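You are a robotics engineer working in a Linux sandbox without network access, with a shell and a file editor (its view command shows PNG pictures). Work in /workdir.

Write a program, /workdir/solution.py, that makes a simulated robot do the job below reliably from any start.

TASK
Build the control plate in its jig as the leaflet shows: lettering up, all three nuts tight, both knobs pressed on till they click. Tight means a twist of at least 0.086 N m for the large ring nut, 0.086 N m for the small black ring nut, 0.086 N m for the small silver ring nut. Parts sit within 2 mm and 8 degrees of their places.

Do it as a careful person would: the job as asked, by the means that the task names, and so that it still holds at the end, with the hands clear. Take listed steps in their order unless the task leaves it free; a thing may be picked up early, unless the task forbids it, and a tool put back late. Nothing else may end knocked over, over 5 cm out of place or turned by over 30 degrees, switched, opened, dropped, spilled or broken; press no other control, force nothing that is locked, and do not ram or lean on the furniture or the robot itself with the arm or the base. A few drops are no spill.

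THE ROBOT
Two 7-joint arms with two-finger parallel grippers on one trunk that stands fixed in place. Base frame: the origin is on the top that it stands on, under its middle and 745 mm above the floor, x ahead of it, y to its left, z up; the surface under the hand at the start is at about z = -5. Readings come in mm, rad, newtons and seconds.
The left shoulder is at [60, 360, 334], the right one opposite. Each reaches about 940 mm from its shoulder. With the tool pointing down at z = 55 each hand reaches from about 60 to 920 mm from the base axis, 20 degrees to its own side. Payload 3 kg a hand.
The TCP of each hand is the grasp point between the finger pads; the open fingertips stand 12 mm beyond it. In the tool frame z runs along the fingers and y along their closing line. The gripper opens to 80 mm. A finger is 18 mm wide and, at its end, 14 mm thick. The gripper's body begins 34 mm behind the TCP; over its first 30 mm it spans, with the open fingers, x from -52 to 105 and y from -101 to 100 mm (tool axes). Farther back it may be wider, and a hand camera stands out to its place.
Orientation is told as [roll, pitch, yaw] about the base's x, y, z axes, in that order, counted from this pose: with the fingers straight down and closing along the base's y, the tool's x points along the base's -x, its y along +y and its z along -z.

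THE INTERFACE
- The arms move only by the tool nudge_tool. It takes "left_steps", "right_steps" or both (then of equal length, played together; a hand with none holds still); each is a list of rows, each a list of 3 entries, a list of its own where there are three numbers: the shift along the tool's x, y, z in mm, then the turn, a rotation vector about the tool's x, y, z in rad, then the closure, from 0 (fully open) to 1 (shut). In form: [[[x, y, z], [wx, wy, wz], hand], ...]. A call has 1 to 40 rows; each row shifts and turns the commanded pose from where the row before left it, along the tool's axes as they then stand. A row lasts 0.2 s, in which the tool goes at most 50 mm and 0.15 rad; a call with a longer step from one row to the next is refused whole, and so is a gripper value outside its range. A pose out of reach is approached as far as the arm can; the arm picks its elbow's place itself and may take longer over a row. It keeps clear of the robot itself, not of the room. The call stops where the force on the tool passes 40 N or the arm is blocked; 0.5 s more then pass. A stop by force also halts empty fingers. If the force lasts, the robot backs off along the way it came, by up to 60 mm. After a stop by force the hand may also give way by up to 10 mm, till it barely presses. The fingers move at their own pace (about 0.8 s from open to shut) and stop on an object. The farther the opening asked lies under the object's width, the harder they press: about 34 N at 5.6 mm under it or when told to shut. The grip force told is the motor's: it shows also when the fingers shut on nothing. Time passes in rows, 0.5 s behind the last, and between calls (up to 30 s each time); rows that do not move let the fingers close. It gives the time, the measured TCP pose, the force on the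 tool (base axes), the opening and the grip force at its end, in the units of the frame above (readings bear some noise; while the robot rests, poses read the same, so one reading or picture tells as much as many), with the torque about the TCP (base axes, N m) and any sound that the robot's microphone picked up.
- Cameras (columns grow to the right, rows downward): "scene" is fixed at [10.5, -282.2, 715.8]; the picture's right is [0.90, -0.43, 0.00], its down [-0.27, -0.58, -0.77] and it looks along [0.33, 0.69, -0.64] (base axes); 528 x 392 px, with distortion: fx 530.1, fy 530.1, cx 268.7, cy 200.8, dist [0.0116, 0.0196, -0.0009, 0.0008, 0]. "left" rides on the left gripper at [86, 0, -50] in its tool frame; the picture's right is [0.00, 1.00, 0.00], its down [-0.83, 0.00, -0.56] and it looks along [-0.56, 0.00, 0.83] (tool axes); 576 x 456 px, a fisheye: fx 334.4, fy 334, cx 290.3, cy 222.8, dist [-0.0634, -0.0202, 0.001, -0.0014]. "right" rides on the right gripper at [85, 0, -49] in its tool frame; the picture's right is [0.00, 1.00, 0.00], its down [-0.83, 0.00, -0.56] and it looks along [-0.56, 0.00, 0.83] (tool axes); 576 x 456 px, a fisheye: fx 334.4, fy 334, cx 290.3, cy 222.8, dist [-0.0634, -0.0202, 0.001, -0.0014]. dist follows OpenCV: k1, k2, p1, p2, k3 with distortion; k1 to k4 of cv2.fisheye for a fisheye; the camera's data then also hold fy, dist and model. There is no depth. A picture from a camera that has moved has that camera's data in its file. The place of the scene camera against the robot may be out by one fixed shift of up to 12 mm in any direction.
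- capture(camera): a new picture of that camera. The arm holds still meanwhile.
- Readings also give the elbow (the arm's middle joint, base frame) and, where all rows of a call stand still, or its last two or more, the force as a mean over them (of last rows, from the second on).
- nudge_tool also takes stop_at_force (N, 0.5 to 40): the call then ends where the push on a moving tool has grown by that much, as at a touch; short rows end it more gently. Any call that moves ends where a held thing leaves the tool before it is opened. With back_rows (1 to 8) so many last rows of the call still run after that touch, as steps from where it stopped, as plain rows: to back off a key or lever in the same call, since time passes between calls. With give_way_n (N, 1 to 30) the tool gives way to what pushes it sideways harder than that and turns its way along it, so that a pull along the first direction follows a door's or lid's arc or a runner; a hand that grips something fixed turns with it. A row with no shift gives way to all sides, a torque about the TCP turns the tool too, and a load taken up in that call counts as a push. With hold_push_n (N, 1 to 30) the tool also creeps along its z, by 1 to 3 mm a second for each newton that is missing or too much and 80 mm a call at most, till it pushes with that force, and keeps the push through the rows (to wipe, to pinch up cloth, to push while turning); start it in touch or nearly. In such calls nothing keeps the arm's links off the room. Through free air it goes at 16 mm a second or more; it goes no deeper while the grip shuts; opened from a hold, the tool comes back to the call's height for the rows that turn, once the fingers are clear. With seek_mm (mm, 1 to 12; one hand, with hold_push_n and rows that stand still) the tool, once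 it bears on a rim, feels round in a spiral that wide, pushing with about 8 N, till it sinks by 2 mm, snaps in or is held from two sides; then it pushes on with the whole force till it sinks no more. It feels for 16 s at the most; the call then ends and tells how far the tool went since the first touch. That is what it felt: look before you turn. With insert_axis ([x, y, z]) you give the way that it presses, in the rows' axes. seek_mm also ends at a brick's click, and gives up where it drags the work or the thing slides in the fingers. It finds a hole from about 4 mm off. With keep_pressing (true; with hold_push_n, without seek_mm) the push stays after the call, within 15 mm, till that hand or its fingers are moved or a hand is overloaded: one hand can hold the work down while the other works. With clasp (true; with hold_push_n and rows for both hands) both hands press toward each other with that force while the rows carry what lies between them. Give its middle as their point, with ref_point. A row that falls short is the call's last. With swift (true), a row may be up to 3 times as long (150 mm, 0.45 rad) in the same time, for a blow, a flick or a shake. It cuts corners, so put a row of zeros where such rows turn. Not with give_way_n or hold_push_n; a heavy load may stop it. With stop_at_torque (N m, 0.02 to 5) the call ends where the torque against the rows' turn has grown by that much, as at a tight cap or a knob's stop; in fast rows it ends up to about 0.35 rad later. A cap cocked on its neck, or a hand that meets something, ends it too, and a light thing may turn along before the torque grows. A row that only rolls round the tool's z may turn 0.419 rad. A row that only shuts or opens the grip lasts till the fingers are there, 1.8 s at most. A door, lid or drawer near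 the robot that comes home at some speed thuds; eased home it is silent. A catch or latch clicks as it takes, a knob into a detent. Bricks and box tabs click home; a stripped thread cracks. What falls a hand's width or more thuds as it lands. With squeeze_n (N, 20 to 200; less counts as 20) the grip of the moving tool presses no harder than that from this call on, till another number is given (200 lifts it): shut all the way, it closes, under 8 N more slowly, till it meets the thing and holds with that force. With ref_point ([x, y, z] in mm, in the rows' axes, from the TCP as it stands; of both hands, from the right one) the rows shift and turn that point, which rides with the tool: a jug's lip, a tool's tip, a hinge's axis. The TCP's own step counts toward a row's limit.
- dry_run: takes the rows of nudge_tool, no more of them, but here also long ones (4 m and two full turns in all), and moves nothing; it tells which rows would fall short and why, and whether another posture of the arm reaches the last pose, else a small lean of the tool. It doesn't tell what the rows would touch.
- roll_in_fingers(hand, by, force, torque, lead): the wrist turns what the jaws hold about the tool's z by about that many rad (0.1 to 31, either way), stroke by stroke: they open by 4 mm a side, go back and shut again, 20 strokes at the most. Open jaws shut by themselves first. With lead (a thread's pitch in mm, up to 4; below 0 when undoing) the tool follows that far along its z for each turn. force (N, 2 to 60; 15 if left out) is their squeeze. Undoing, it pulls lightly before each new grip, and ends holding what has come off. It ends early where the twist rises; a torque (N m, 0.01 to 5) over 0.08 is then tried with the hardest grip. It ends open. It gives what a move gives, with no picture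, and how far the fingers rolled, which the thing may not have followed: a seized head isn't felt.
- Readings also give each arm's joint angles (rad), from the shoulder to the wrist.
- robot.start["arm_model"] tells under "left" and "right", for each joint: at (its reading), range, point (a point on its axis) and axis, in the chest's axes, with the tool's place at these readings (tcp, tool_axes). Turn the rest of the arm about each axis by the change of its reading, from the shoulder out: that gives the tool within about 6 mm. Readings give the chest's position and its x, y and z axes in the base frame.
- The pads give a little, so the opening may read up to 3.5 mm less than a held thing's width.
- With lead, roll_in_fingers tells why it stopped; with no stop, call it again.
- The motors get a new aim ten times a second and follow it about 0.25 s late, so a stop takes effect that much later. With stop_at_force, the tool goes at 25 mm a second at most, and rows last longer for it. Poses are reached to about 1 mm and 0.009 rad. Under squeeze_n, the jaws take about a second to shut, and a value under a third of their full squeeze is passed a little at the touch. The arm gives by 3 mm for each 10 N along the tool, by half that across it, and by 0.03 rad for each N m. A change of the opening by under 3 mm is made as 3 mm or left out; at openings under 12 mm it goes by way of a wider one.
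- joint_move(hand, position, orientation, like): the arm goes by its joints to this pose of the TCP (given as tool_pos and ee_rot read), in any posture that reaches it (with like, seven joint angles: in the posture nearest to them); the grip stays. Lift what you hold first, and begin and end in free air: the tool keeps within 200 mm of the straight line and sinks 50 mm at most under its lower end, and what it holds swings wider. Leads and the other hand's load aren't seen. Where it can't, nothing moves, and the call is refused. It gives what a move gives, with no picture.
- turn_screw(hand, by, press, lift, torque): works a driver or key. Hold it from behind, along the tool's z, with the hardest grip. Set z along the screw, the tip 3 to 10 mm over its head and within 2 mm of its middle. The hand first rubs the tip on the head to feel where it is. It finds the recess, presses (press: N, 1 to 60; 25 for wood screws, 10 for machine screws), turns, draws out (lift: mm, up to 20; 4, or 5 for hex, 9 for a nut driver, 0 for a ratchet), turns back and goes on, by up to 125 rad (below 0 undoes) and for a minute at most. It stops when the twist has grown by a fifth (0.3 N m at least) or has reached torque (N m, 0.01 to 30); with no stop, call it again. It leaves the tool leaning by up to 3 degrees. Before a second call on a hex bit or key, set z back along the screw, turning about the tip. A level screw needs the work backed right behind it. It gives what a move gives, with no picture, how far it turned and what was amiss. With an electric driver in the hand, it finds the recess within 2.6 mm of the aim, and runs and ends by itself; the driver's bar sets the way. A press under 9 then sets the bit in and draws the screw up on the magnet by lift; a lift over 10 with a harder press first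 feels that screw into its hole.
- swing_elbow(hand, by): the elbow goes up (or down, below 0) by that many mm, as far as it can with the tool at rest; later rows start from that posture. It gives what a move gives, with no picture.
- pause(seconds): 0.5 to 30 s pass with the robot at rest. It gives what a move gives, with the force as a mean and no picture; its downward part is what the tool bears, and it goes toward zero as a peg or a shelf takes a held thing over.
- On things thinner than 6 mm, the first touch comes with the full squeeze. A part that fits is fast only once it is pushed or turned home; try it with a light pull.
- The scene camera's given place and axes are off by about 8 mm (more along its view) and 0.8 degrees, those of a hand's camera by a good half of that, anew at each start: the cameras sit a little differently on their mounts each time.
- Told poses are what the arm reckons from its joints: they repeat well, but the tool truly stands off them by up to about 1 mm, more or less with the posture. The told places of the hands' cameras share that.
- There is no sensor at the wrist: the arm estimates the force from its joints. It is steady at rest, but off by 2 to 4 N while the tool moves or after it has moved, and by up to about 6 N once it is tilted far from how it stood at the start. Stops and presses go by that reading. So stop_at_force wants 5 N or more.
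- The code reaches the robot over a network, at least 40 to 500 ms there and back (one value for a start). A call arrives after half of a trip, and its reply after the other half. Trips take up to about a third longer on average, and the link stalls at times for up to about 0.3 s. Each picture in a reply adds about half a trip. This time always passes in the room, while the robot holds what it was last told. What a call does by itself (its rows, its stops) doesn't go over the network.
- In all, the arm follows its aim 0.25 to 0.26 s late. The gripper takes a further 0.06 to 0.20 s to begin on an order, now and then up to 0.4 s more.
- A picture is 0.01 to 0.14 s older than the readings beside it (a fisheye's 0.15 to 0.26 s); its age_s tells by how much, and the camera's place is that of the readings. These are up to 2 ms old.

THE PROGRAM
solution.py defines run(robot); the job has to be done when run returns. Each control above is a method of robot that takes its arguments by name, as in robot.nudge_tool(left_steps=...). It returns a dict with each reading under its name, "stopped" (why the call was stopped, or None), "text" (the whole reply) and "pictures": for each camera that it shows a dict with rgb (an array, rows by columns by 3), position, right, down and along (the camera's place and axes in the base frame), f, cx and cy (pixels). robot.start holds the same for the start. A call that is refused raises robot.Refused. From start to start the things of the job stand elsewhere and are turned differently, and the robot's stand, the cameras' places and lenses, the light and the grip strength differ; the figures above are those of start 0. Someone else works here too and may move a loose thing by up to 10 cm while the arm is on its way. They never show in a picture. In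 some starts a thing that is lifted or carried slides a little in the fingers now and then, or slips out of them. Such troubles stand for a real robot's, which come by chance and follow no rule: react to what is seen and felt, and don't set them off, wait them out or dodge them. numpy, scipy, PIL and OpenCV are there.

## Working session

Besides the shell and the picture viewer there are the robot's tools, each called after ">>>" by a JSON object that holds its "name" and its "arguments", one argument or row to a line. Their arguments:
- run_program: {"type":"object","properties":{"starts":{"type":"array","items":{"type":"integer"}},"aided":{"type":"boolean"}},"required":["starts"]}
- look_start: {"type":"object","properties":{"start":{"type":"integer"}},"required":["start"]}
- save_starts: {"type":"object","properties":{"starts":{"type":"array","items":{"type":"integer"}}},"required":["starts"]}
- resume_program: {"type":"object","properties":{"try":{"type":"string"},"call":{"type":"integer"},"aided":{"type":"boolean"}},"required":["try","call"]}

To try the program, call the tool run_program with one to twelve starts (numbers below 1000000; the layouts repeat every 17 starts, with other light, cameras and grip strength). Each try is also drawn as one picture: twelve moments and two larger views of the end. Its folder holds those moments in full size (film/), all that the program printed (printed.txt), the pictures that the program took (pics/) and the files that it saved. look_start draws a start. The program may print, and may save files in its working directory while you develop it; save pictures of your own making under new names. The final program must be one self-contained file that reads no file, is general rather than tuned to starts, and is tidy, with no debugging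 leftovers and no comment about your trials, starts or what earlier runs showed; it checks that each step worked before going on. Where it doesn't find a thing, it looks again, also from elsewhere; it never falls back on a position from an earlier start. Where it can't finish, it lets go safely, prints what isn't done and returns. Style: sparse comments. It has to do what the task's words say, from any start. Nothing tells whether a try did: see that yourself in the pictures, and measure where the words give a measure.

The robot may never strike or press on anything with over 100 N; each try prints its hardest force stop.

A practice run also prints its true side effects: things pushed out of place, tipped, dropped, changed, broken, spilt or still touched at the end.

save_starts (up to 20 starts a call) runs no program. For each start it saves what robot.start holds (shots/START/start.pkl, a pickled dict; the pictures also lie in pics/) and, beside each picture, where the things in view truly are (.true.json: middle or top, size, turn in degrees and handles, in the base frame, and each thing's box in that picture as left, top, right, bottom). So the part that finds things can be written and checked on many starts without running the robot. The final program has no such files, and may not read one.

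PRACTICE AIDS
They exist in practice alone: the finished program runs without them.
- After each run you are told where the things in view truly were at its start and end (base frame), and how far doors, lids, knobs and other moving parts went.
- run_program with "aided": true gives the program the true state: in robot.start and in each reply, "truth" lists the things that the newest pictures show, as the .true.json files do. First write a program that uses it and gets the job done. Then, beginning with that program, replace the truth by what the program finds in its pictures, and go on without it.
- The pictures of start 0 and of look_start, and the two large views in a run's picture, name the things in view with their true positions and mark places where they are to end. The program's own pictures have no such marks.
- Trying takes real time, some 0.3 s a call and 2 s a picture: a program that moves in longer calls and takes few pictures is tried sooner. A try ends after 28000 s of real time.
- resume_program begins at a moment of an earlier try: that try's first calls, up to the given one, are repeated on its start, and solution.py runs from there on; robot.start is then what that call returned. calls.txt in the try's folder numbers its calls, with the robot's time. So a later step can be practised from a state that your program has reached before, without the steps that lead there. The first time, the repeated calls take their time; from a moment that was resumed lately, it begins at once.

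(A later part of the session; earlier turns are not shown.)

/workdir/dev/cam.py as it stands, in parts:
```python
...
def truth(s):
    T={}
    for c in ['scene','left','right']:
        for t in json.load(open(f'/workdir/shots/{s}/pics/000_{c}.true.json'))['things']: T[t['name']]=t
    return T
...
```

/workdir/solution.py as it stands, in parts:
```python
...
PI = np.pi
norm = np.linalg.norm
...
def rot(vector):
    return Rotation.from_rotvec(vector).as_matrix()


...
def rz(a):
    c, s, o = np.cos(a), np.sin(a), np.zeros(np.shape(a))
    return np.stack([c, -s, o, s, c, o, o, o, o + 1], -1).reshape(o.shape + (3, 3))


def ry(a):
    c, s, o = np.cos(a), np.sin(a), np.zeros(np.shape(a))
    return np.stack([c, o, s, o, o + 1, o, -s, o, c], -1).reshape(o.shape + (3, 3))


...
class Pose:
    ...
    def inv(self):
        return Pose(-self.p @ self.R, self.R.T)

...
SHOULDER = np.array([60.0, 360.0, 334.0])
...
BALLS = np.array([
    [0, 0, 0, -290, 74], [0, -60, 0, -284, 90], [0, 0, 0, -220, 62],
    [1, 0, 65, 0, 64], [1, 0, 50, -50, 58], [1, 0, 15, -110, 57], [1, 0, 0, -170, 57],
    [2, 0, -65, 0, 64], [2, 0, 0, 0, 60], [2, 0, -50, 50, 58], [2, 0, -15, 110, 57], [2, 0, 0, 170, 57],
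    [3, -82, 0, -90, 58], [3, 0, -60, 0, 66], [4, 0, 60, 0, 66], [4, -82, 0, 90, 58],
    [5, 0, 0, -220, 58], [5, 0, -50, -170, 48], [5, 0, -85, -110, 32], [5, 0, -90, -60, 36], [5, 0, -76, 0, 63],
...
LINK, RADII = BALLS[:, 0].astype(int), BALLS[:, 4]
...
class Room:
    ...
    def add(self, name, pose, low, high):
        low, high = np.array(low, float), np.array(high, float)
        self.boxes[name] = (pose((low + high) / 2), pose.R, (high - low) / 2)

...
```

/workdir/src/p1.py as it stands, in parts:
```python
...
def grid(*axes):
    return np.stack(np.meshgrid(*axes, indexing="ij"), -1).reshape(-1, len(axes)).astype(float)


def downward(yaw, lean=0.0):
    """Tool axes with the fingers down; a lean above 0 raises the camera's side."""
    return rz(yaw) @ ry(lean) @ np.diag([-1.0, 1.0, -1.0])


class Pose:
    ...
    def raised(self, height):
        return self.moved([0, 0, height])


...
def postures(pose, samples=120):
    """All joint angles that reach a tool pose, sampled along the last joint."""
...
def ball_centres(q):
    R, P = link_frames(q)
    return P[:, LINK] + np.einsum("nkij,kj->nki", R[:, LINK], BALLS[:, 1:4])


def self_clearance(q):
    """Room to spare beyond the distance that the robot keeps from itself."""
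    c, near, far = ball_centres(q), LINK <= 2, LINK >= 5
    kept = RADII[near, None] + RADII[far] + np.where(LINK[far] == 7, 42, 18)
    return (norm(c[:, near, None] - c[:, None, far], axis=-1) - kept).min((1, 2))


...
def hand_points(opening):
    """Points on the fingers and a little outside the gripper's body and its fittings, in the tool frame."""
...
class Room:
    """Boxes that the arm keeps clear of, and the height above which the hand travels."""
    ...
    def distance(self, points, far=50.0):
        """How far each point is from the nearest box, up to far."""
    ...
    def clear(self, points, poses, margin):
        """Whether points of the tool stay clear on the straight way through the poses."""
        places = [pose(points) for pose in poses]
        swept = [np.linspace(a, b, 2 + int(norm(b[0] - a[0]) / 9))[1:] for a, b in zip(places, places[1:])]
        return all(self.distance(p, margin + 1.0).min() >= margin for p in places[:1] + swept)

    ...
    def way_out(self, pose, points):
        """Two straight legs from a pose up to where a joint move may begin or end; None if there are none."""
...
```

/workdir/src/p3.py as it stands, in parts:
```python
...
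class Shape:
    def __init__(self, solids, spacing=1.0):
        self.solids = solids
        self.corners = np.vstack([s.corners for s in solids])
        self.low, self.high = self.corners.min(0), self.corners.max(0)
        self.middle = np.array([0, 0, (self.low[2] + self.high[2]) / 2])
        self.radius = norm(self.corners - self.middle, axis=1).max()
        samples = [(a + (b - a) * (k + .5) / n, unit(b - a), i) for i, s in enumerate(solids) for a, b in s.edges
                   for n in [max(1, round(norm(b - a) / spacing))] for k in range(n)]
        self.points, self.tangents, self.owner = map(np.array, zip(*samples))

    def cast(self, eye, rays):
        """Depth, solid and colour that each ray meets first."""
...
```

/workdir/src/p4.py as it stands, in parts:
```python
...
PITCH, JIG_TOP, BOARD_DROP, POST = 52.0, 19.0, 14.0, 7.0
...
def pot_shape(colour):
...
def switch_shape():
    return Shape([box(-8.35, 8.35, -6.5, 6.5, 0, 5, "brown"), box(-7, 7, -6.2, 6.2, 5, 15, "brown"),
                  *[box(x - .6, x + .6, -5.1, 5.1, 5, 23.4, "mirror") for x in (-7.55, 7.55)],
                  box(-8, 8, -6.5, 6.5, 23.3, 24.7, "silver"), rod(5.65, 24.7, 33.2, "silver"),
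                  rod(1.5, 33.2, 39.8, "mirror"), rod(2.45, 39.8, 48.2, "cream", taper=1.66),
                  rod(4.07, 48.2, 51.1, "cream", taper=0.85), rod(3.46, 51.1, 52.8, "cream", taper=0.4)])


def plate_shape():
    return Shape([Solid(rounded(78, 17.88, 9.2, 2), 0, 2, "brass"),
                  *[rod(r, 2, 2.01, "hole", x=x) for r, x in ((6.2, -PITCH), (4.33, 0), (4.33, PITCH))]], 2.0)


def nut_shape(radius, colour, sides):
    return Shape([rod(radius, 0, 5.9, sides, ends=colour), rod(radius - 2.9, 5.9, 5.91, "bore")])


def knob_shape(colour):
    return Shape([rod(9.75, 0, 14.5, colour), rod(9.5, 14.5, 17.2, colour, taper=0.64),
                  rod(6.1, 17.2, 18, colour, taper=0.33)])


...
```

```bash
cd /workdir && cat > src/p5.py <<'E'


# ---------------------------------------------------------------- the kit

# A place to grip a part: its middle, the width there, the hand's yaws, how low the fingers may reach, and a cost.
Hold = namedtuple("Hold", "point width yaws floor cost")
ACROSS_X, ACROSS_Y, ANY_WAY = (PI / 2, -PI / 2), (0, PI), tuple(np.arange(24) * PI / 12)


class Part:
    """seat and home are in the jig's frame; from the height entry the part goes straight down to its seat."""

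    def __init__(self, name, kind, shape, seat, entry, holds, home=None):
        self.name, self.kind, self.shape, self.seat, self.entry, self.holds = name, kind, shape, Pose(seat), entry, holds
        self.home = home and Pose(home)
        self.round = kind in ("nut", "knob")
        self.pose = None
        self.failed = []


def kit():
    """The parts in the leaflet's order."""
    def pot(colour, x):
        holds = [Hold((0, 0, 22), 17.6, ACROSS_X, 11, 0), Hold((0, 0, 31), 7.8, ANY_WAY, 25.4, 1.5),
                 Hold((0, -3, 21), 23.5, ACROSS_Y, 11, 3)]
        return Part(colour + " pot", "pot", pot_shape(colour), (x, 0, POCKET_FLOOR), JIG_TOP, holds)

    def nut(name, radius, x, home, *colours):
        return Part(name, "nut", nut_shape(radius, *colours), (x, 0, 36.7), 63 if x < 0 else 55,
                    [Hold((0, 0, 5), 2 * radius, ANY_WAY, 1, 0)], (home, -45, POST))

    def knob(colour, x, home):
        return Part(colour + " knob", "knob", knob_shape(colour), (x, 0, 44.3), 55,
                    [Hold((0, 0, 9), 19.5, ANY_WAY, -3, 0)], (home, 40, POST))

    return [Part("toggle switch", "switch", switch_shape(), (-PITCH, 0, POCKET_FLOOR), JIG_TOP,
                 [Hold((0, 0, 22), 13, ACROSS_Y, 11, 0), Hold((0, 0, 22), 16.5, ACROSS_X, 11, 0.5),
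                  Hold((0, 0, 31), 11.3, ANY_WAY, 25.5, 1.5)], (-245, -50, 0)),
            pot("blue", 0), pot("green", PITCH),
            Part("plate", "plate", plate_shape(), (0, 0, 34.7), 63,
                 [Hold((x, 0, z), 35.8, ACROSS_Y, -6, (x / 40) ** 2 + 2 * (z - 1))
                  for x in (0, -12, 12, -44, 44, -54, 54, -63, 63) for z in (1, 3.6)], (-199, 50.5, POST)),
            nut("large nut", 9.17, -PITCH, 140, "silver", "mirror"), nut("black nut", 7.17, 0, 192, "black", "black"),
            nut("silver nut", 7.17, PITCH, 244, "silver", "mirror"), knob("black", 0, 170), knob("cream", PITCH, 226)]


# ---------------------------------------------------------------- planning

# tool is the hand's pose in the part's frame; back is how far it draws back to be clear of the part.
Grip = namedtuple("Grip", "cost tool width opening back")
Transfer = namedtuple("Transfer", "cost grip goal height")
PAD_POINTS = np.array([(x, 0, z) for z in (6, 7, 8, 8.7) for x in (0, -2.5, 2.5, -5, 5)])
FINGERTIPS = grid([-9, 9], [0], [12])


def grips(part, pose):
    """The ways to grip a part as it rests, the best first."""
    ground, up = pose(part.shape.corners)[:, 2].min(), pose.R[2]
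    lying, found = abs(up[2]) < 0.8, []
    for hold in part.holds:
        yaws = np.arctan2(up[1], up[0]) + np.array([0, PI]) if lying and hold.yaws is ANY_WAY else hold.yaws
        for yaw, lean in product(yaws, np.radians(np.r_[-130:131:5] if lying else np.r_[-50:71:10])):
            R = downward(yaw, lean)
            if abs(up @ R[:, 1]) > 0.3 or up @ R[:, 2] > -0.3:
                continue
            for pad in PAD_POINTS:
                tool = Pose(hold.point - R @ pad, R)
                tips = tool(FINGERTIPS)
                if tips[:, 2].min() >= hold.floor and pose(tips)[:, 2].min() >= ground + pose.sink + 0.2:
                    cost = hold.cost + 6 * np.arccos(min(1, -up @ R[:, 2])) + 0.3 * (pad[2] - 6)
                    back = 20 - tool.inv(part.shape.corners)[:, 2].min()
                    found += [Grip(cost, tool, hold.width, hold.width + 13, back)] * bool(back < 50)
                    break
    return sorted(found, key=lambda grip: grip.cost)
E
echo
```

```text
(no output)
```

```bash
cd /workdir && python3 - <<'E'
s=open('src/p5.py').read()
a=s.index('# ---------------------------------------------------------------- planning')
s=s[:a]+'''# ---------------------------------------------------------------- planning

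# tool is the hand's pose in the part's frame, and clear its pose when drawn back from the part.
Grip = namedtuple("Grip", "cost tool clear width")
Transfer = namedtuple("Transfer", "cost grip goal height final")
PAD_POINTS = np.array([(x, 0, z) for z in (6, 7, 8, 8.7) for x in (0, -2.5, 2.5, -5, 5)])
GAP, LIFT, STROKE_STEP = 13.0, 14.0, PI / 12


class Planner:
    """Finds the next transfer of a part: to its seat, or to a place where it can be gripped anew."""

    def __init__(self, room, jig, part):
        self.room, self.jig, self.part, self.known = room, jig, part, {}

    def effort(self, pose):
        key = tuple(np.r_[pose.p, 100 * pose.R.ravel()].round())
        if key not in self.known:
            barred = any(norm(pose.p - bad.p) < 12 and norm(pose.R - bad.R) < 0.2 for bad in self.part.barred)
            self.known[key] = np.inf if barred else self.room.effort(pose)
        return self.known[key]

    def grips(self, pose):
        """The ways to grip the part as it rests, the best first."""
        up, shape, found = pose.R[2], self.part.shape, []
        lying = abs(up[2]) < 0.8
        for hold in self.part.holds:
            tips = grid([-9, 9], np.outer([-0.5, 0.5], hold.width + np.array([0, GAP, GAP + 28])).ravel(), [12])
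            body = hand_points(hold.width)[60:]
            yaws = np.arctan2(up[1], up[0]) + np.array([0, PI]) if lying and hold.yaws is ANY_WAY else hold.yaws
            for yaw, lean in product(yaws, np.radians(np.r_[-130:131:5] if lying else np.r_[-50:71:10])):
                R = downward(yaw, lean)
                if abs(up @ R[:, 1]) > 0.4 or up @ R[:, 2] > -0.3:
                    continue
                at = hold.point + (tips - PAD_POINTS[:, None]) @ R.T
                fits = (at[..., 2].min(1) > hold.floor - 0.01) & (self.room.distance(pose(at), 1.0).min(1) > 0.2)
                pad = PAD_POINTS[fits.argmax()]
                tool = Pose(hold.point - R @ pad, R)
                if fits.any() and not ((tool(body) > shape.low) & (tool(body) < shape.high)).all(1).any():
                    back = 20 - min(0, tool.inv(shape.corners)[:, 2].min())
                    cost = hold.cost + 6 * np.arccos(min(1, -up @ R[:, 2])) + 0.3 * (pad[2] - 6)
                    found.append(Grip(cost, tool, tool @ Pose([0, 0, -back]), hold.width))
        return sorted(found, key=lambda grip: grip.cost)

    def access(self, pose, grip, height):
        """The effort of taking or leaving the part at a pose; infinite where the hand has no room."""
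        at, above, away = pose @ grip.tool, pose.raised(height) @ grip.tool, pose @ grip.clear
        if not (self.room.clear(hand_points(grip.width + GAP), [at, away], 0)
                and self.room.clear(hand_points(grip.width), [at, above], 0) and self.effort(at) < np.inf):
            return np.inf
        return (self.effort(at) + self.effort(above) + self.effort(away)) / 3

    def has_ways(self, pose, grip, height):
        loaded = np.vstack([hand_points(grip.width), grip.tool.inv(self.part.shape.hull)])
        return (self.room.way_out(pose @ grip.clear, hand_points(grip.width + GAP))
                and self.room.way_out(pose.raised(height) @ grip.tool, loaded))

    def stroke(self, tool):
        """How far the hand can turn clockwise from a pose, and the effort of it."""
        efforts = [self.effort(tool @ Pose(R=rz(k * STROKE_STEP))) for k in range(1, 10)]
        steps = next((k for k, effort in enumerate(efforts) if effort == np.inf), len(efforts))
        return steps * STROKE_STEP, (sum(efforts[:steps]) + 30 * (len(efforts) - steps)) / len(efforts)

    def transfers(self, pose, goals, height, final):
        for grip in self.grips(pose):
            screwed = final and self.part.kind == "nut"
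            taking = np.inf if screwed and grip.tool.R[2, 2] > -0.999 else self.access(pose, grip, LIFT)
            for cost, goal in goals if taking < np.inf else []:
                cost += grip.cost + taking + self.access(self.jig @ goal, grip, height)
                if cost < np.inf:
                    cost += 2 * self.stroke(self.jig @ goal @ grip.tool)[1] if screwed else 0
                    yield Transfer(cost, grip, goal, height, final)

    def best(self, pose, goals, height, final, count, regrips):
        options = sorted(islice(self.transfers(pose, goals, height, final), count), key=lambda t: t.cost)
        for t in options[:25]:
            if (self.has_ways(pose, t.grip, LIFT) and self.has_ways(self.jig @ t.goal, t.grip, height)
                    and (final or self.plan(self.jig @ t.goal, regrips - 1, 6))):
                return t
        return None

    def spots(self, rest, on_jig):
        """Free places on the board or the jig to set the part down, with their costs."""
        points = grid(np.r_[-220:221:20], np.r_[-70:71:20], [0])
        if on_jig:
            points = np.vstack([grid([-78, -26, 26, 78], [-23, 0, 23], [JIG_TOP]), grid([-PITCH, 0, PITCH], [23], [JIG_TOP])])
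        around = rest(self.part.shape.hull)
        radius = norm(around[:, :2], axis=1).max() + 4
        ring = grid(np.linspace(-radius, radius, 7), np.linspace(-radius, radius, 7), [2, 12])
        points = points[self.room.distance(self.jig(points[:, None] + ring)).min(1) > 1]
        cost = (np.abs(norm((self.jig(points) - SHOULDER)[:, :2], axis=1) - 340) / 100
                - self.room.distance(self.jig(points + [0, 0, 30])) / 10)
        return [(cost[i], Pose(points[i], rz(yaw)) @ rest) for i in np.argsort(cost)[:15 if on_jig else 3]
                for yaw in np.arange(12) * PI / 6]

    def plan(self, pose, regrips=2, count=400):
        part = self.part
        seats = [(0, part.seat @ Pose(R=rz(yaw))) for yaw in (ANY_WAY if part.round else [0])]
        found = self.best(pose, seats, part.entry + 7 - part.seat.p[2], True, count, 0)
        stages = [(Pose(), False), (Pose(), True), (part.rest_like(pose), False)]
        for rest, on_jig in stages[:regrips + 1 if regrips else 0]:
            found = found or self.best(pose, self.spots(rest, on_jig), 10, False, count // 3, 1 + (rest.tilt > 0.5))
        return found
'''
s=s.replace('''        self.failed = []
''','''        self.barred = []

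    def rest(self, R):
        """The part turned so, centred on the origin and touching the plane there."""
        corners = self.shape.corners @ R.T
        return Pose([*-(R @ self.shape.middle)[:2], -corners[:, 2].min()], R)

    def rest_like(self, pose):
        return self.rest(pose.R)
''')
open('src/p5.py','w').write(s)
s=open('src/p3.py').read()
s=s.replace('''        self.points, self.tangents, self.owner = map(np.array, zip(*samples))
''','''        self.points, self.tangents, self.owner = map(np.array, zip(*samples))
        self.hull = self.points[np.unique((self.points / 7).round(), axis=0, return_index=True)[1]]
''')
open('src/p3.py','w').write(s)
E
cat > src/p6.py <<'E'


# ---------------------------------------------------------------- the job

class Bench:
    """What is known of the workplace."""

    def __init__(self):
        self.room, self.parts, self.jig = Room(), kit(), None

    def set_jig(self, jig):
        self.jig, self.room.ceiling = jig, jig.p[2] + 56
        boxes = {"table": ([-900, -900, -100], [900, 900, -BOARD_DROP]), "board": ([-280, -100, -30], [280, 100, 0]),
                 "jig": ([-90, -35, 0], [90, 35, JIG_TOP]), "end cleats": ([-99, -16, 0], [99, 16, 10]),
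                 "left cleats": ([-86, -44, 0], [-58, 44, 10]), "right cleats": ([58, -44, 0], [86, 44, 10]),
                 "wall": ([-600, -900, -100], [-320, 900, 1500]), "next board": ([305, -100, -30], [900, 100, 30])}
        for name, (low, high) in boxes.items():
            self.room.add(name, jig, low, high)
        self.room.add("next leaflet", jig @ Pose([370, 150, -BOARD_DROP], LEAFLET_LEAN), [0, 0, 0], [450, 100, 300])
        for part in self.parts:
            if part.kind == "plate":
                for x in (-27, 27):
                    self.room.add("rail %d" % x, jig @ part.home, [x - 4, -22, -POST], [x + 4, 22, 0])
            elif part.round:
                self.room.add(part.name + " post", jig @ part.home, [-4.5, -4.5, -POST], [4.5, 4.5, part.shape.middle[2]])

    def set_leaflet(self, foot):
        self.room.add("leaflet", foot @ Pose(R=LEAFLET_LEAN), [-212, -1, 0], [212, 100, 300])

    def set_part(self, part, pose):
        """Notes where a part rests; None while it is held or lost."""
        part.pose, corners = pose, part.shape.corners
        for piece, points in (("body", corners[corners[:, 2] < 25]), ("stem", corners[corners[:, 2] >= 25])):
            self.room.boxes.pop((part.name, piece), None)
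            if pose is not None and len(points):
                self.room.add((part.name, piece), pose, points.min(0) * [1, 1, 0], points.max(0))

    def plan(self, part):
        pose = part.pose
        self.set_part(part, None)
        transfer = Planner(self.room, self.jig, part).plan(pose)
        self.set_part(part, pose)
        return transfer
E
sed -i 's/^PITCH, JIG_TOP, BOARD_DROP, POST = .*/PITCH, JIG_TOP, POCKET_FLOOR, BOARD_DROP, POST = 52.0, 19.0, 10.0, 14.0, 7.0\nLEAFLET_LEAN = rot([-0.47, 0, 0])/' src/p4.py
cat > dev/tru.py <<'E'
TN={'toggle switch':'toggle switch','blue pot':'blue volume pot','green pot':'green tone pot','plate':'brass control plate','large nut':'large ring nut','black nut':'small black ring nut','silver nut':'small silver ring nut','black knob':'black dome knob','cream knob':'cream dome knob'}
def true_jig(T):
    j=T['alloy jig']; return Pose([*j['centre'][:2],j['foot_top_z'][0]],rz(np.radians(j['yaw'])))
def true_foot(T):
    l=T['control plate leaflet']; return Pose([*l['centre'][:2],l['foot_top_z'][0]],rz(np.radians(l['yaw'])))@Pose([0,-97,0])
def true_pose(T,part):
    t=T[TN[part.name]]; P=Pose([*t['centre'][:2],t['foot_top_z'][0]],rz(np.radians(t['yaw'])))
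    return P@Pose([0,3.2,0]) if part.kind=='pot' else P
E
cat > dev/tplan.py <<'E'
import sys; sys.path.insert(0,'/workdir/dev')
from off import *
from cam import truth
exec(open('/workdir/dev/tru.py').read())
def desc(P):
    R=P.R; lean=np.degrees(np.arctan2(R[2,0],-R[2,2])); yaw=np.degrees(np.arctan2(-R[0,1],R[1,1])); return '(%4.0f %4.0f %3.0f y%4.0f l%3.0f)'%(*P.p,yaw,lean)
if __name__=='__main__':
  for s in map(int,sys.argv[1:]):
    T=truth(s); b=Bench(); J=true_jig(T); b.set_jig(J); b.set_leaflet(true_foot(T))
    for p in b.parts:
        P=J@p.home if p.home else true_pose(T,p)
        if p.kind=='pot':
            P.p[2]=J.p[2]-(14 if P.p[2]<J.p[2]-7 else 0)
            if T[TN[p.name]]['tilt']>45: P=Pose([*T[TN[p.name]]['centre'][:2],P.p[2]],rz(.05 if s==5 else .3))@p.rest(ry(PI/2)@rz(0 if s==5 else PI))
        b.set_part(p,P)
    print('== layout',s)
    for p in b.parts:
        for k in range(4):
            t0=time.time(); t=b.plan(p)
            if t is None: print(p.name,'NO PLAN',round(time.time()-t0,1)); b.set_part(p,J@p.seat); break
            G=J@t.goal@t.grip.tool
            print('%-13s %4.1fs cost %5.1f w %4.1f'%(p.name,time.time()-t0,t.cost,t.grip.width),t.grip.tool.p.round(0),desc(p.pose@t.grip.tool),desc(G),'' if t.final else 'STAGE %s'%t.goal.p.round(),'own %.0f %.0f'%tuple(self_clearance(postures(X)).max() for X in (p.pose@t.grip.tool,G.raised(t.height))),('stroke %.1f'%Planner(b.room,J,p).stroke(G)[0]) if p.kind=='nut' else '')
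            b.set_part(p,J@t.goal)
            if t.final: break
E
python3 dev/tplan.py 11 5 6 8
```

```text
== layout 11
toggle switch  1.7s cost   2.2 w 13.0 [ 1. -0. 28.] ( 252  661  32 y  89 l-10) ( 299  467  42 y  89 l-10)  own 136 58 
blue pot       3.3s cost   1.7 w 17.6 [ 0.  0. 28.] ( 398  480  32 y  32 l  0) ( 298  416  42 y  -1 l  0)  own 137 33 
green pot      2.8s cost   3.0 w 17.6 [-0.  1. 28.] ( 414  609  18 y  29 l-10) ( 298  364  42 y 179 l-10)  own 163 88 
plate          3.9s cost   1.3 w 35.8 [0. 0. 7.] ( 352  614  18 y  89 l  0) ( 298  416  46 y  89 l  0)  own 161 43 
large nut      1.2s cost   5.3 w 18.3 [ 0.  0. 13.] ( 251  277  24 y 149 l  0) ( 299  468  54 y -61 l  0)  own 40 58 stroke 2.4
black nut      1.2s cost   5.4 w 14.3 [ 0.  0. 13.] ( 250  225  24 y 134 l  0) ( 298  416  54 y -91 l  0)  own 65 42 stroke 2.4
silver nut     1.3s cost   5.4 w 14.3 [ 0.  0. 13.] ( 249  173  24 y  74 l  0) ( 297  364  54 y-121 l  0)  own 62 47 stroke 2.4
black knob     1.0s cost   2.0 w 19.5 [ 0.  0. 15.] ( 335  245  26 y  59 l  0) ( 298  416  63 y-136 l  0)  own 84 83 
cream knob     1.1s cost   1.9 w 19.5 [ 0.  0. 15.] ( 334  189  26 y -16 l  0) ( 297  364  63 y 119 l  0)  own 103 44 
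== layout 5
toggle switch  1.1s cost   8.6 w 11.3 [ 2.  2. 40.] ( 165  616  49 y -38 l 50) ( 238  430  59 y -38 l 50)  own 54 36 
blue pot       4.7s cost   3.5 w 17.6 [-0.  1. 28.] ( 320  273  37 y -27 l-10) ( 243  381  47 y-173 l-10)  own 43 35 
green pot      5.9s cost   0.1 w  7.8 [-6.  0. 36.] ( 378  562  10 y   3 l  0) ( 214  587  24 y -50 l  0) STAGE [-239.  -22.    9.] own 158 66 
green pot      4.0s cost   3.1 w  7.8 [-5.  0. 38.] ( 215  586  23 y 130 l-15) ( 278  302  66 y -53 l 75) STAGE [78. 23. 19.] own 57 102 
green pot      4.2s cost   4.5 w 17.6 [ 0.  0. 28.] ( 274  306  56 y  37 l  0) ( 248  329  47 y-173 l  0)  own 36 33 
plate          3.7s cost   9.4 w 35.8 [60.  0.  8.] ( 275  525  24 y  97 l-20) ( 249  321  52 y  97 l-20)  own 56 6 
large nut      1.1s cost  23.8 w 18.3 [ 0.  0. 13.] ( 214  237  29 y 112 l  0) ( 236  433  59 y -98 l  0)  own 33 2 stroke 2.1
black nut      1.6s cost  32.4 w 14.3 [ 0.  0. 13.] ( 221  185  29 y 157 l  0) ( 242  381  59 y-128 l  0)  own 73 8 stroke 1.6
silver nut     1.7s cost  22.0 w 14.3 [ 0.  0. 13.] ( 227  133  29 y  82 l  0) ( 248  329  59 y-128 l  0)  own 94 1 stroke 2.1
black knob     4.3s cost   3.3 w 19.5 [-1. -1. 15.] ( 302  218  31 y -38 l-10) ( 243  381  68 y 157 l-10)  own 47 40 
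cream knob     1.9s cost   3.0 w 19.5 [ 1.  1. 15.] ( 310  161  31 y -53 l 10) ( 249  330  68 y  37 l 10)  own 114 26 
== layout 6
toggle switch  1.8s cost   2.1 w 13.0 [ 1. -0. 28.] ( 244  691  34 y  92 l-10) ( 300  500  44 y  92 l-10)  own 144 76 
blue pot      11.7s cost   0.4 w 23.5 [ 6. -3. 21.] ( 451  453   7 y  17 l  0) ( 246  644  21 y 169 l  0) STAGE [-195.  -28.    9.] own 167 131 
blue pot       2.2s cost   3.3 w  7.8 [ 5.  0. 38.] ( 230  650  20 y -11 l-15) ( 240  647  44 y-178 l 75) STAGE [-200.  -50.    0.] own 118 88 
blue pot       5.8s cost   1.2 w 17.6 [ 0.  0. 28.] ( 245  647  34 y  92 l  0) ( 302  449  44 y-178 l  0)  own 139 99 
green pot      1.2s cost   4.4 w  7.8 [ 0.  0. 38.] ( 416  698  30 y  76 l  0) ( 304  397  54 y -88 l  0)  own 147 41 
plate          3.8s cost   1.2 w 35.8 [0. 0. 7.] ( 346  650  20 y  92 l  0) ( 302  449  48 y  92 l  0)  own 168 58 
large nut      1.2s cost   5.2 w 18.3 [ 0.  0. 13.] ( 262  308  26 y 152 l  0) ( 300  501  56 y -43 l  0)  own 42 78 stroke 2.4
black nut      1.3s cost   5.1 w 14.3 [ 0.  0. 13.] ( 264  256  26 y 137 l  0) ( 302  449  56 y-103 l  0)  own 62 68 stroke 2.4
silver nut     1.4s cost   5.1 w 14.3 [ 0.  0. 13.] ( 266  204  26 y 152 l  0) ( 304  397  56 y-133 l  0)  own 90 76 stroke 2.4
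black knob     1.1s cost   2.0 w 19.5 [ 0.  0. 15.] ( 348  280  28 y  77 l  0) ( 302  449  65 y 152 l  0)  own 84 77 
cream knob     1.1s cost   1.9 w 19.5 [ 0.  0. 15.] ( 350  225  28 y -28 l  0) ( 304  397  65 y-163 l  0)  own 96 88 
== layout 8
toggle switch  1.4s cost   5.1 w 13.0 [ 1. -0. 28.] ( 210  606  36 y  93 l-10) ( 270  416  46 y  93 l-10)  own 79 10 
blue pot NO PLAN 1.8
green pot      5.0s cost   2.3 w 17.6 [ 0.  0. 28.] ( 344  385  36 y -92 l  0) ( 276  313  46 y-177 l  0)  own 73 62 
plate          4.3s cost   4.4 w 35.8 [12.  0.  7.] ( 314  554  22 y  93 l  0) ( 274  353  50 y  93 l  0)  own 119 10 
large nut      1.2s cost   7.5 w 18.3 [ 0.  0. 13.] ( 235  223  28 y 138 l  0) ( 270  417  58 y-117 l  0)  own 55 40 stroke 2.4
black nut      1.2s cost   7.8 w 14.3 [ 0.  0. 13.] ( 238  171  28 y  33 l  0) ( 273  365  58 y-132 l  0)  own 47 36 stroke 2.4
silver nut     1.2s cost   6.4 w 14.3 [ 0.  0. 13.] ( 241  119  28 y   3 l  0) ( 276  313  58 y-132 l  0)  own 102 30 stroke 2.4
black knob     1.0s cost   2.7 w 19.5 [ 0.  0. 15.] ( 322  197  30 y -57 l  0) ( 273  365  67 y 168 l  0)  own 97 52 
cream knob     1.0s cost   1.8 w 19.5 [ 0.  0. 15.] ( 325  141  30 y 123 l  0) ( 276  313  67 y -57 l  0)  own 144 45 
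```

```bash
cd /workdir && cat > tmp/t8.py <<'E'
import sys; sys.path.insert(0,'/workdir/dev')
from tplan import *
s=8;T=truth(s); b=Bench(); J=true_jig(T); b.set_jig(J); b.set_leaflet(true_foot(T))
p=b.parts[1]; P=true_pose(T,p); print(P.p, np.hypot(*(P.p-SHOULDER)[:2]), np.degrees(np.arctan2(*(P.p-SHOULDER)[1::-1])))
res=[]
for h in (22,31,39):
  for yaw in range(0,360,15):
    for lean in range(-70,91,5):
      for roll in (0,):
        R=downward(np.radians(yaw),np.radians(lean))@rot([np.radians(roll),0,0]); G=Pose(P([0,0,h])-R@[0,0,8],R)
        d=b.room.distance(G(hand_points(20))).min()
        q=postures(G)
        if len(q) and d>-5:
            o=self_clearance(q); k=o.argmax(); c=ball_centres(q[k:k+1])[0]; near,far=LINK<=2,LINK>=5
            M=norm(c[near,None]-c[None,far],axis=-1)-(RADII[near,None]+RADII[far]+np.where(LINK[far]==7,42,18)); i,j=np.unravel_index(M.argmin(),M.shape)
            res.append((o.max().round(1),h,yaw,lean,roll,d.round(1),BALLS[near][i].tolist(),BALLS[far][j].tolist()))
for r in sorted(res)[::-1][:40]: print(*r)
E
python3 tmp/t8.py; python3 dev/tplan.py 0 1 2 3 4 7 9 10 12 13 14 15 16 | grep -v -e knob -e "2.4$"
```

```text
[127.849 446.556  -6.   ] 109.97872209668162 51.908077493309655
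18.4 39 75 70 0 -0.3 [0.0, 0.0, 0.0, -220.0, 62.0] [7.0, 91.0, 0.0, -60.0, 21.0]
10.0 39 75 65 0 1.4 [0.0, 0.0, 0.0, -220.0, 62.0] [7.0, 91.0, 0.0, -60.0, 21.0]
8.5 31 75 65 0 -1.1 [0.0, 0.0, 0.0, -220.0, 62.0] [7.0, 91.0, 0.0, -60.0, 21.0]
2.3 39 60 60 0 -1.6 [0.0, 0.0, 0.0, -220.0, 62.0] [7.0, 91.0, 0.0, -60.0, 21.0]
2.3 39 45 60 0 -1.6 [0.0, 0.0, 0.0, -220.0, 62.0] [7.0, 91.0, 0.0, -60.0, 21.0]
1.6 39 30 60 0 -1.6 [0.0, 0.0, 0.0, -220.0, 62.0] [7.0, 91.0, 0.0, -60.0, 21.0]
1.5 39 75 60 0 3.8 [0.0, 0.0, 0.0, -220.0, 62.0] [7.0, 91.0, 0.0, -60.0, 21.0]
0.1 39 15 60 0 -1.6 [0.0, 0.0, 0.0, -220.0, 62.0] [7.0, 91.0, 0.0, -60.0, 21.0]
-0.3 31 75 60 0 0.4 [0.0, 0.0, 0.0, -220.0, 62.0] [7.0, 91.0, 0.0, -60.0, 21.0]
-0.8 39 90 75 0 -3.3 [0.0, -60.0, 0.0, -284.0, 90.0] [7.0, 0.0, 72.0, -60.0, 31.0]
-1.7 22 75 60 0 -4.6 [0.0, 0.0, 0.0, -220.0, 62.0] [7.0, 91.0, 0.0, -60.0, 21.0]
-2.4 39 90 70 0 1.7 [0.0, -60.0, 0.0, -284.0, 90.0] [7.0, 0.0, 72.0, -60.0, 31.0]
-4.2 39 90 65 0 6.9 [0.0, -60.0, 0.0, -284.0, 90.0] [7.0, 0.0, 72.0, -60.0, 31.0]
-4.6 31 90 65 0 -1.1 [0.0, -60.0, 0.0, -284.0, 90.0] [7.0, 0.0, 72.0, -60.0, 31.0]
-6.3 39 90 60 0 12.4 [0.0, -60.0, 0.0, -284.0, 90.0] [7.0, 0.0, 72.0, -60.0, 31.0]
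-6.9 39 240 -35 0 0.5 [0.0, 0.0, 0.0, -220.0, 62.0] [7.0, -34.0, 0.0, -56.0, 22.0]
-6.9 39 225 -35 0 0.5 [0.0, 0.0, 0.0, -220.0, 62.0] [7.0, -34.0, 0.0, -56.0, 22.0]
-6.9 31 90 60 0 4.4 [0.0, -60.0, 0.0, -284.0, 90.0] [7.0, 0.0, 72.0, -60.0, 31.0]
-7.0 39 60 55 0 4.0 [0.0, 0.0, 0.0, -220.0, 62.0] [7.0, 91.0, 0.0, -60.0, 21.0]
-7.0 39 45 55 0 4.0 [0.0, 0.0, 0.0, -220.0, 62.0] [7.0, 91.0, 0.0, -60.0, 21.0]
-7.2 39 75 55 0 5.1 [0.0, 0.0, 0.0, -220.0, 62.0] [7.0, 91.0, 0.0, -60.0, 21.0]
-7.2 39 30 55 0 4.0 [0.0, 0.0, 0.0, -220.0, 62.0] [7.0, 91.0, 0.0, -60.0, 21.0]
-7.2 22 90 60 0 -4.6 [0.0, -60.0, 0.0, -284.0, 90.0] [7.0, 0.0, 72.0, -60.0, 31.0]
-7.4 39 210 -35 0 0.5 [0.0, 0.0, 0.0, -220.0, 62.0] [7.0, -34.0, 0.0, -56.0, 22.0]
-7.5 39 255 -35 0 0.5 [0.0, 0.0, 0.0, -220.0, 62.0] [7.0, -34.0, 0.0, -56.0, 22.0]
-7.6 39 15 55 0 4.0 [0.0, 0.0, 0.0, -220.0, 62.0] [7.0, 91.0, 0.0, -60.0, 21.0]
-8.6 39 90 55 0 18.0 [0.0, -60.0, 0.0, -284.0, 90.0] [7.0, 0.0, 72.0, -60.0, 31.0]
-8.9 31 60 55 0 -4.0 [0.0, 0.0, 0.0, -220.0, 62.0] [7.0, 91.0, 0.0, -60.0, 21.0]
-8.9 31 45 55 0 -4.0 [0.0, 0.0, 0.0, -220.0, 62.0] [7.0, 91.0, 0.0, -60.0, 21.0]
-9.1 31 30 55 0 -4.0 [0.0, 0.0, 0.0, -220.0, 62.0] [7.0, 91.0, 0.0, -60.0, 21.0]
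-9.2 31 75 55 0 3.2 [0.0, 0.0, 0.0, -220.0, 62.0] [7.0, 91.0, 0.0, -60.0, 21.0]
-9.6 31 90 55 0 10.0 [0.0, 0.0, 0.0, -220.0, 62.0] [7.0, 91.0, 0.0, -60.0, 21.0]
-9.6 31 15 55 0 -4.0 [0.0, 0.0, 0.0, -220.0, 62.0] [7.0, 91.0, 0.0, -60.0, 21.0]
-10.7 22 75 55 0 -1.5 [0.0, 0.0, 0.0, -220.0, 62.0] [7.0, 91.0, 0.0, -60.0, 21.0]
-11.2 22 90 55 0 1.0 [0.0, 0.0, 0.0, -220.0, 62.0] [7.0, 91.0, 0.0, -60.0, 21.0]
-12.3 39 195 -35 0 0.5 [0.0, 0.0, 0.0, -290.0, 74.0] [7.0, 0.0, 72.0, -60.0, 31.0]
-13.2 39 240 -30 0 10.5 [0.0, 0.0, 0.0, -220.0, 62.0] [7.0, -34.0, 0.0, -56.0, 22.0]
-13.2 39 225 -30 0 10.5 [0.0, 0.0, 0.0, -220.0, 62.0] [7.0, -34.0, 0.0, -56.0, 22.0]
-13.3 39 255 -30 0 10.5 [0.0, 0.0, 0.0, -220.0, 62.0] [7.0, -34.0, 0.0, -56.0, 22.0]
-13.3 39 210 -30 0 10.5 [0.0, 0.0, 0.0, -220.0, 62.0] [7.0, -34.0, 0.0, -56.0, 22.0]
== layout 0
toggle switch  1.4s cost   3.0 w 13.0 [-2.  0. 28.] ( 275  625  37 y  86 l  0) ( 312  429  47 y  86 l  0)  own 140 60 
blue pot       1.7s cost   6.6 w  7.8 [ 1. -0. 39.] ( 220  370  48 y 154 l-10) ( 308  374  58 y  71 l-10)  own 14 44 
green pot      2.2s cost   1.7 w 17.6 [ 0.  0. 28.] ( 310  608  37 y 112 l  0) ( 304  323  47 y  -4 l  0)  own 145 32 
plate          4.0s cost   1.3 w 35.8 [0. 0. 7.] ( 372  570  23 y  86 l  0) ( 308  375  51 y  86 l  0)  own 157 45 
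== layout 1
toggle switch  1.3s cost   6.9 w 11.3 [ 1.  1. 39.] ( 208  582  50 y 123 l-10) ( 268  392  60 y 123 l-10)  own 61 21 
blue pot       1.5s cost   8.7 w  7.8 [ 1.  1. 41.] ( 139  517  38 y  17 l 40) ( 271  340  62 y -42 l 40)  own 27 69 
green pot      6.2s cost   2.3 w 17.6 [ 0.  0. 28.] ( 351  296  39 y -77 l  0) ( 273  289  49 y-177 l  0)  own 95 67 
plate          4.0s cost   4.1 w 35.8 [44.  0.  7.] ( 312  498  25 y  93 l  0) ( 272  297  53 y  93 l  0)  own 82 24 
== layout 2
toggle switch  0.8s cost   7.0 w 13.0 [ 1. -0. 28.] ( 248  453  42 y  89 l-10) ( 295  259  52 y  89 l-10)  own 6 62 
blue pot       5.7s cost   1.7 w 17.6 [ 0.  0. 28.] ( 366  247  42 y   1 l  0) ( 294  208  52 y  -1 l  0)  own 114 83 
green pot      3.2s cost   1.3 w 17.6 [ 0.  0. 28.] ( 415  310  28 y  18 l  0) ( 293  156  52 y  -1 l  0)  own 146 123 
plate          3.5s cost   2.1 w 35.8 [-12.   0.   7.] ( 348  418  28 y  89 l  0) ( 294  220  56 y  89 l  0)  own 81 82 
== layout 3
toggle switch  1.4s cost   3.4 w 13.0 [ 1. -0. 28.] ( 260  527  32 y  87 l-10) ( 300  332  42 y  87 l-10)  own 63 36 
blue pot       2.0s cost   3.4 w  7.8 [ 0.  0. 38.] ( 413  342  28 y -18 l  0) ( 297  281  52 y  87 l  0)  own 133 47 
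green pot      1.7s cost   7.1 w  7.8 [-1.  0. 39.] ( 208  297  43 y 131 l-10) ( 295  230  53 y-108 l-10)  own 14 61 
plate          4.3s cost   1.7 w 35.8 [0. 0. 7.] ( 358  477  18 y -93 l  0) ( 297  281  46 y -93 l  0)  own 111 48 
== layout 4
toggle switch  1.6s cost   2.0 w 13.0 [ 1. -0. 28.] ( 250  679  38 y  89 l-10) ( 297  485  48 y  89 l-10)  own 141 67 
blue pot       1.3s cost   4.2 w  7.8 [ 0.  0. 38.] ( 166  679  34 y  94 l  0) ( 296  434  58 y -91 l  0)  own 122 47 
green pot      4.5s cost   1.9 w 17.6 [ 0.  0. 28.] ( 154  630  24 y-166 l  0) ( 295  382  48 y 179 l  0)  own 85 76 
plate          3.9s cost   1.3 w 35.8 [0. 0. 7.] ( 350  632  24 y  89 l  0) ( 296  434  52 y  89 l  0)  own 164 48 
== layout 7
toggle switch  1.3s cost   6.2 w 13.0 [ 0.  0. 28.] ( 191  629  40 y  93 l  0) ( 251  439  50 y  93 l  0)  own 94 7 
blue pot       1.4s cost  13.1 w  7.8 [ 0.  0. 38.] ( 122  509  36 y-134 l  0) ( 254  387  60 y  63 l  0)  own 1 10 
green pot      3.1s cost   6.1 w  7.8 [ 1.  2. 40.] ( 139  240  38 y 133 l-20) ( 232  608  52 y  93 l-20) STAGE [-220.  -10.    0.] own 5 71 
green pot      2.3s cost   5.9 w  7.8 [ 0.  0. 38.] ( 232  606  50 y  63 l  0) ( 257  335  60 y -57 l  0)  own 84 17 
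plate          2.5s cost   7.5 w 35.8 [-44.   0.   7.] ( 292  632  26 y  93 l  0) ( 252  431  54 y  93 l  0)  own 150 7 
black nut      1.5s cost  18.5 w 14.3 [ 0.  0. 13.] ( 219  193  32 y 153 l  0) ( 254  387  62 y-117 l  0)  own 66 12 stroke 2.1
== layout 9
toggle switch  1.0s cost   3.8 w 13.0 [ 1. -0. 28.] ( 244  510  38 y  89 l-10) ( 291  316  48 y  89 l-10)  own 40 33 
blue pot       1.2s cost  10.6 w  7.8 [ 2. -1. 40.] ( 193  395  50 y 173 l-20) ( 289  263  60 y-106 l-20)  own 0 42 
green pot      3.9s cost   3.1 w  7.8 [ 0.  0. 38.] ( 373  143  48 y-110 l  0) ( 289  213  58 y -16 l  0)  own 156 63 
plate          4.2s cost   1.8 w 35.8 [0. 0. 7.] ( 344  463  24 y -91 l  0) ( 290  265  52 y -91 l  0)  own 93 52 
== layout 10
toggle switch  0.9s cost   4.2 w 13.0 [ 1. -0. 28.] ( 258  476  36 y  90 l-10) ( 308  283  46 y  90 l-10)  own 25 62 
blue pot       2.6s cost   4.9 w  7.8 [ 0.  0. 38.] ( 213  234  46 y 169 l  0) ( 308  232  56 y 135 l  0)  own 39 116 
green pot      4.6s cost   2.8 w 17.6 [-0.  1. 28.] ( 306  393  36 y 117 l-10) ( 309  180  46 y-180 l-10)  own 47 140 
plate          4.2s cost   1.6 w 35.8 [0. 0. 7.] ( 358  431  22 y  90 l  0) ( 308  232  50 y  90 l  0)  own 93 85 
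== layout 12
toggle switch  1.7s cost   2.2 w 13.0 [ 1. -0. 28.] ( 253  653  35 y  89 l-10) ( 300  459  45 y  89 l-10)  own 134 55 
blue pot       3.2s cost   1.7 w 17.6 [ 0.  0. 28.] ( 394  338  35 y  -2 l  0) ( 299  408  45 y 179 l  0)  own 112 85 
green pot      4.9s cost   2.3 w 17.6 [ 0.  0. 28.] ( 307  290  35 y -87 l  0) ( 298  356  45 y 179 l  0)  own 50 78 
plate          3.7s cost   1.3 w 35.8 [0. 0. 7.] ( 353  606  21 y  89 l  0) ( 299  408  49 y  89 l  0)  own 159 42 
== layout 13
toggle switch  0.9s cost   4.1 w 13.0 [ 1. -0. 28.] ( 241  501  42 y  93 l-10) ( 301  311  52 y  93 l-10)  own 30 47 
blue pot       4.2s cost   2.4 w 17.6 [ 0.  0. 28.] ( 243  208  42 y 168 l  0) ( 304  260  52 y   3 l  0)  own 75 61 
green pot      1.2s cost  10.1 w  7.8 [-2.  2. 40.] ( 174  274  40 y -42 l 50) ( 309  211  64 y  48 l 50)  own 9 101 
plate          4.0s cost   1.8 w 35.8 [-12.   0.   7.] ( 343  473  28 y  93 l  0) ( 303  272  56 y  93 l  0)  own 95 63 
== layout 14
toggle switch  0.9s cost   6.5 w 13.0 [ 1. -0. 28.] ( 221  552  39 y  90 l-10) ( 271  359  49 y  90 l-10)  own 52 5 
blue pot       4.0s cost   1.8 w 17.6 [ 0.  0. 28.] ( 399  497  25 y  33 l  0) ( 271  308  49 y-180 l  0)  own 143 59 
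green pot      5.2s cost   1.5 w 17.6 [ 0.  0. 28.] ( 361  145  39 y-173 l  0) ( 271  256  49 y  -0 l  0)  own 153 34 
plate          3.7s cost   3.2 w 35.8 [12.  0.  7.] ( 322  495  25 y  90 l  0) ( 271  296  53 y  90 l  0)  own 89 22 
== layout 15
toggle switch  1.3s cost   5.3 w 13.0 [ 0.  0. 28.] ( 215  616  42 y  90 l  0) ( 265  423  52 y  90 l  0)  own 97 13 
blue pot       1.2s cost  10.3 w  7.8 [ 3.  1. 40.] ( 194  420  54 y  67 l 50) ( 266  368  64 y -75 l 50)  own 17 23 
green pot      1.7s cost   4.8 w  7.8 [ 0.  0. 38.] ( 397  430  38 y -35 l  0) ( 265  319  62 y-135 l  0)  own 143 21 
plate          3.8s cost   6.0 w 35.8 [-12.   0.   7.] ( 316  582  28 y  90 l  0) ( 265  383  56 y  90 l  0)  own 142 5 
== layout 16
toggle switch  1.4s cost   3.4 w 13.0 [ 1. -0. 28.] ( 312  455  35 y  84 l-10) ( 341  258  45 y  84 l-10)  own 60 99 
blue pot       3.8s cost   3.0 w 17.6 [ 0.  1. 28.] ( 276  335  35 y -77 l 10) ( 337  207  45 y  -6 l 10)  own 18 122 
green pot      1.7s cost   6.4 w  7.8 [ 1.  1. 39.] ( 201  289  32 y 177 l-10) ( 332  154  56 y 144 l-10)  own 7 90 
plate          3.7s cost   1.3 w 35.8 [0. 0. 7.] ( 407  400  21 y -96 l  0) ( 336  207  49 y -96 l  0)  own 135 118 
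```

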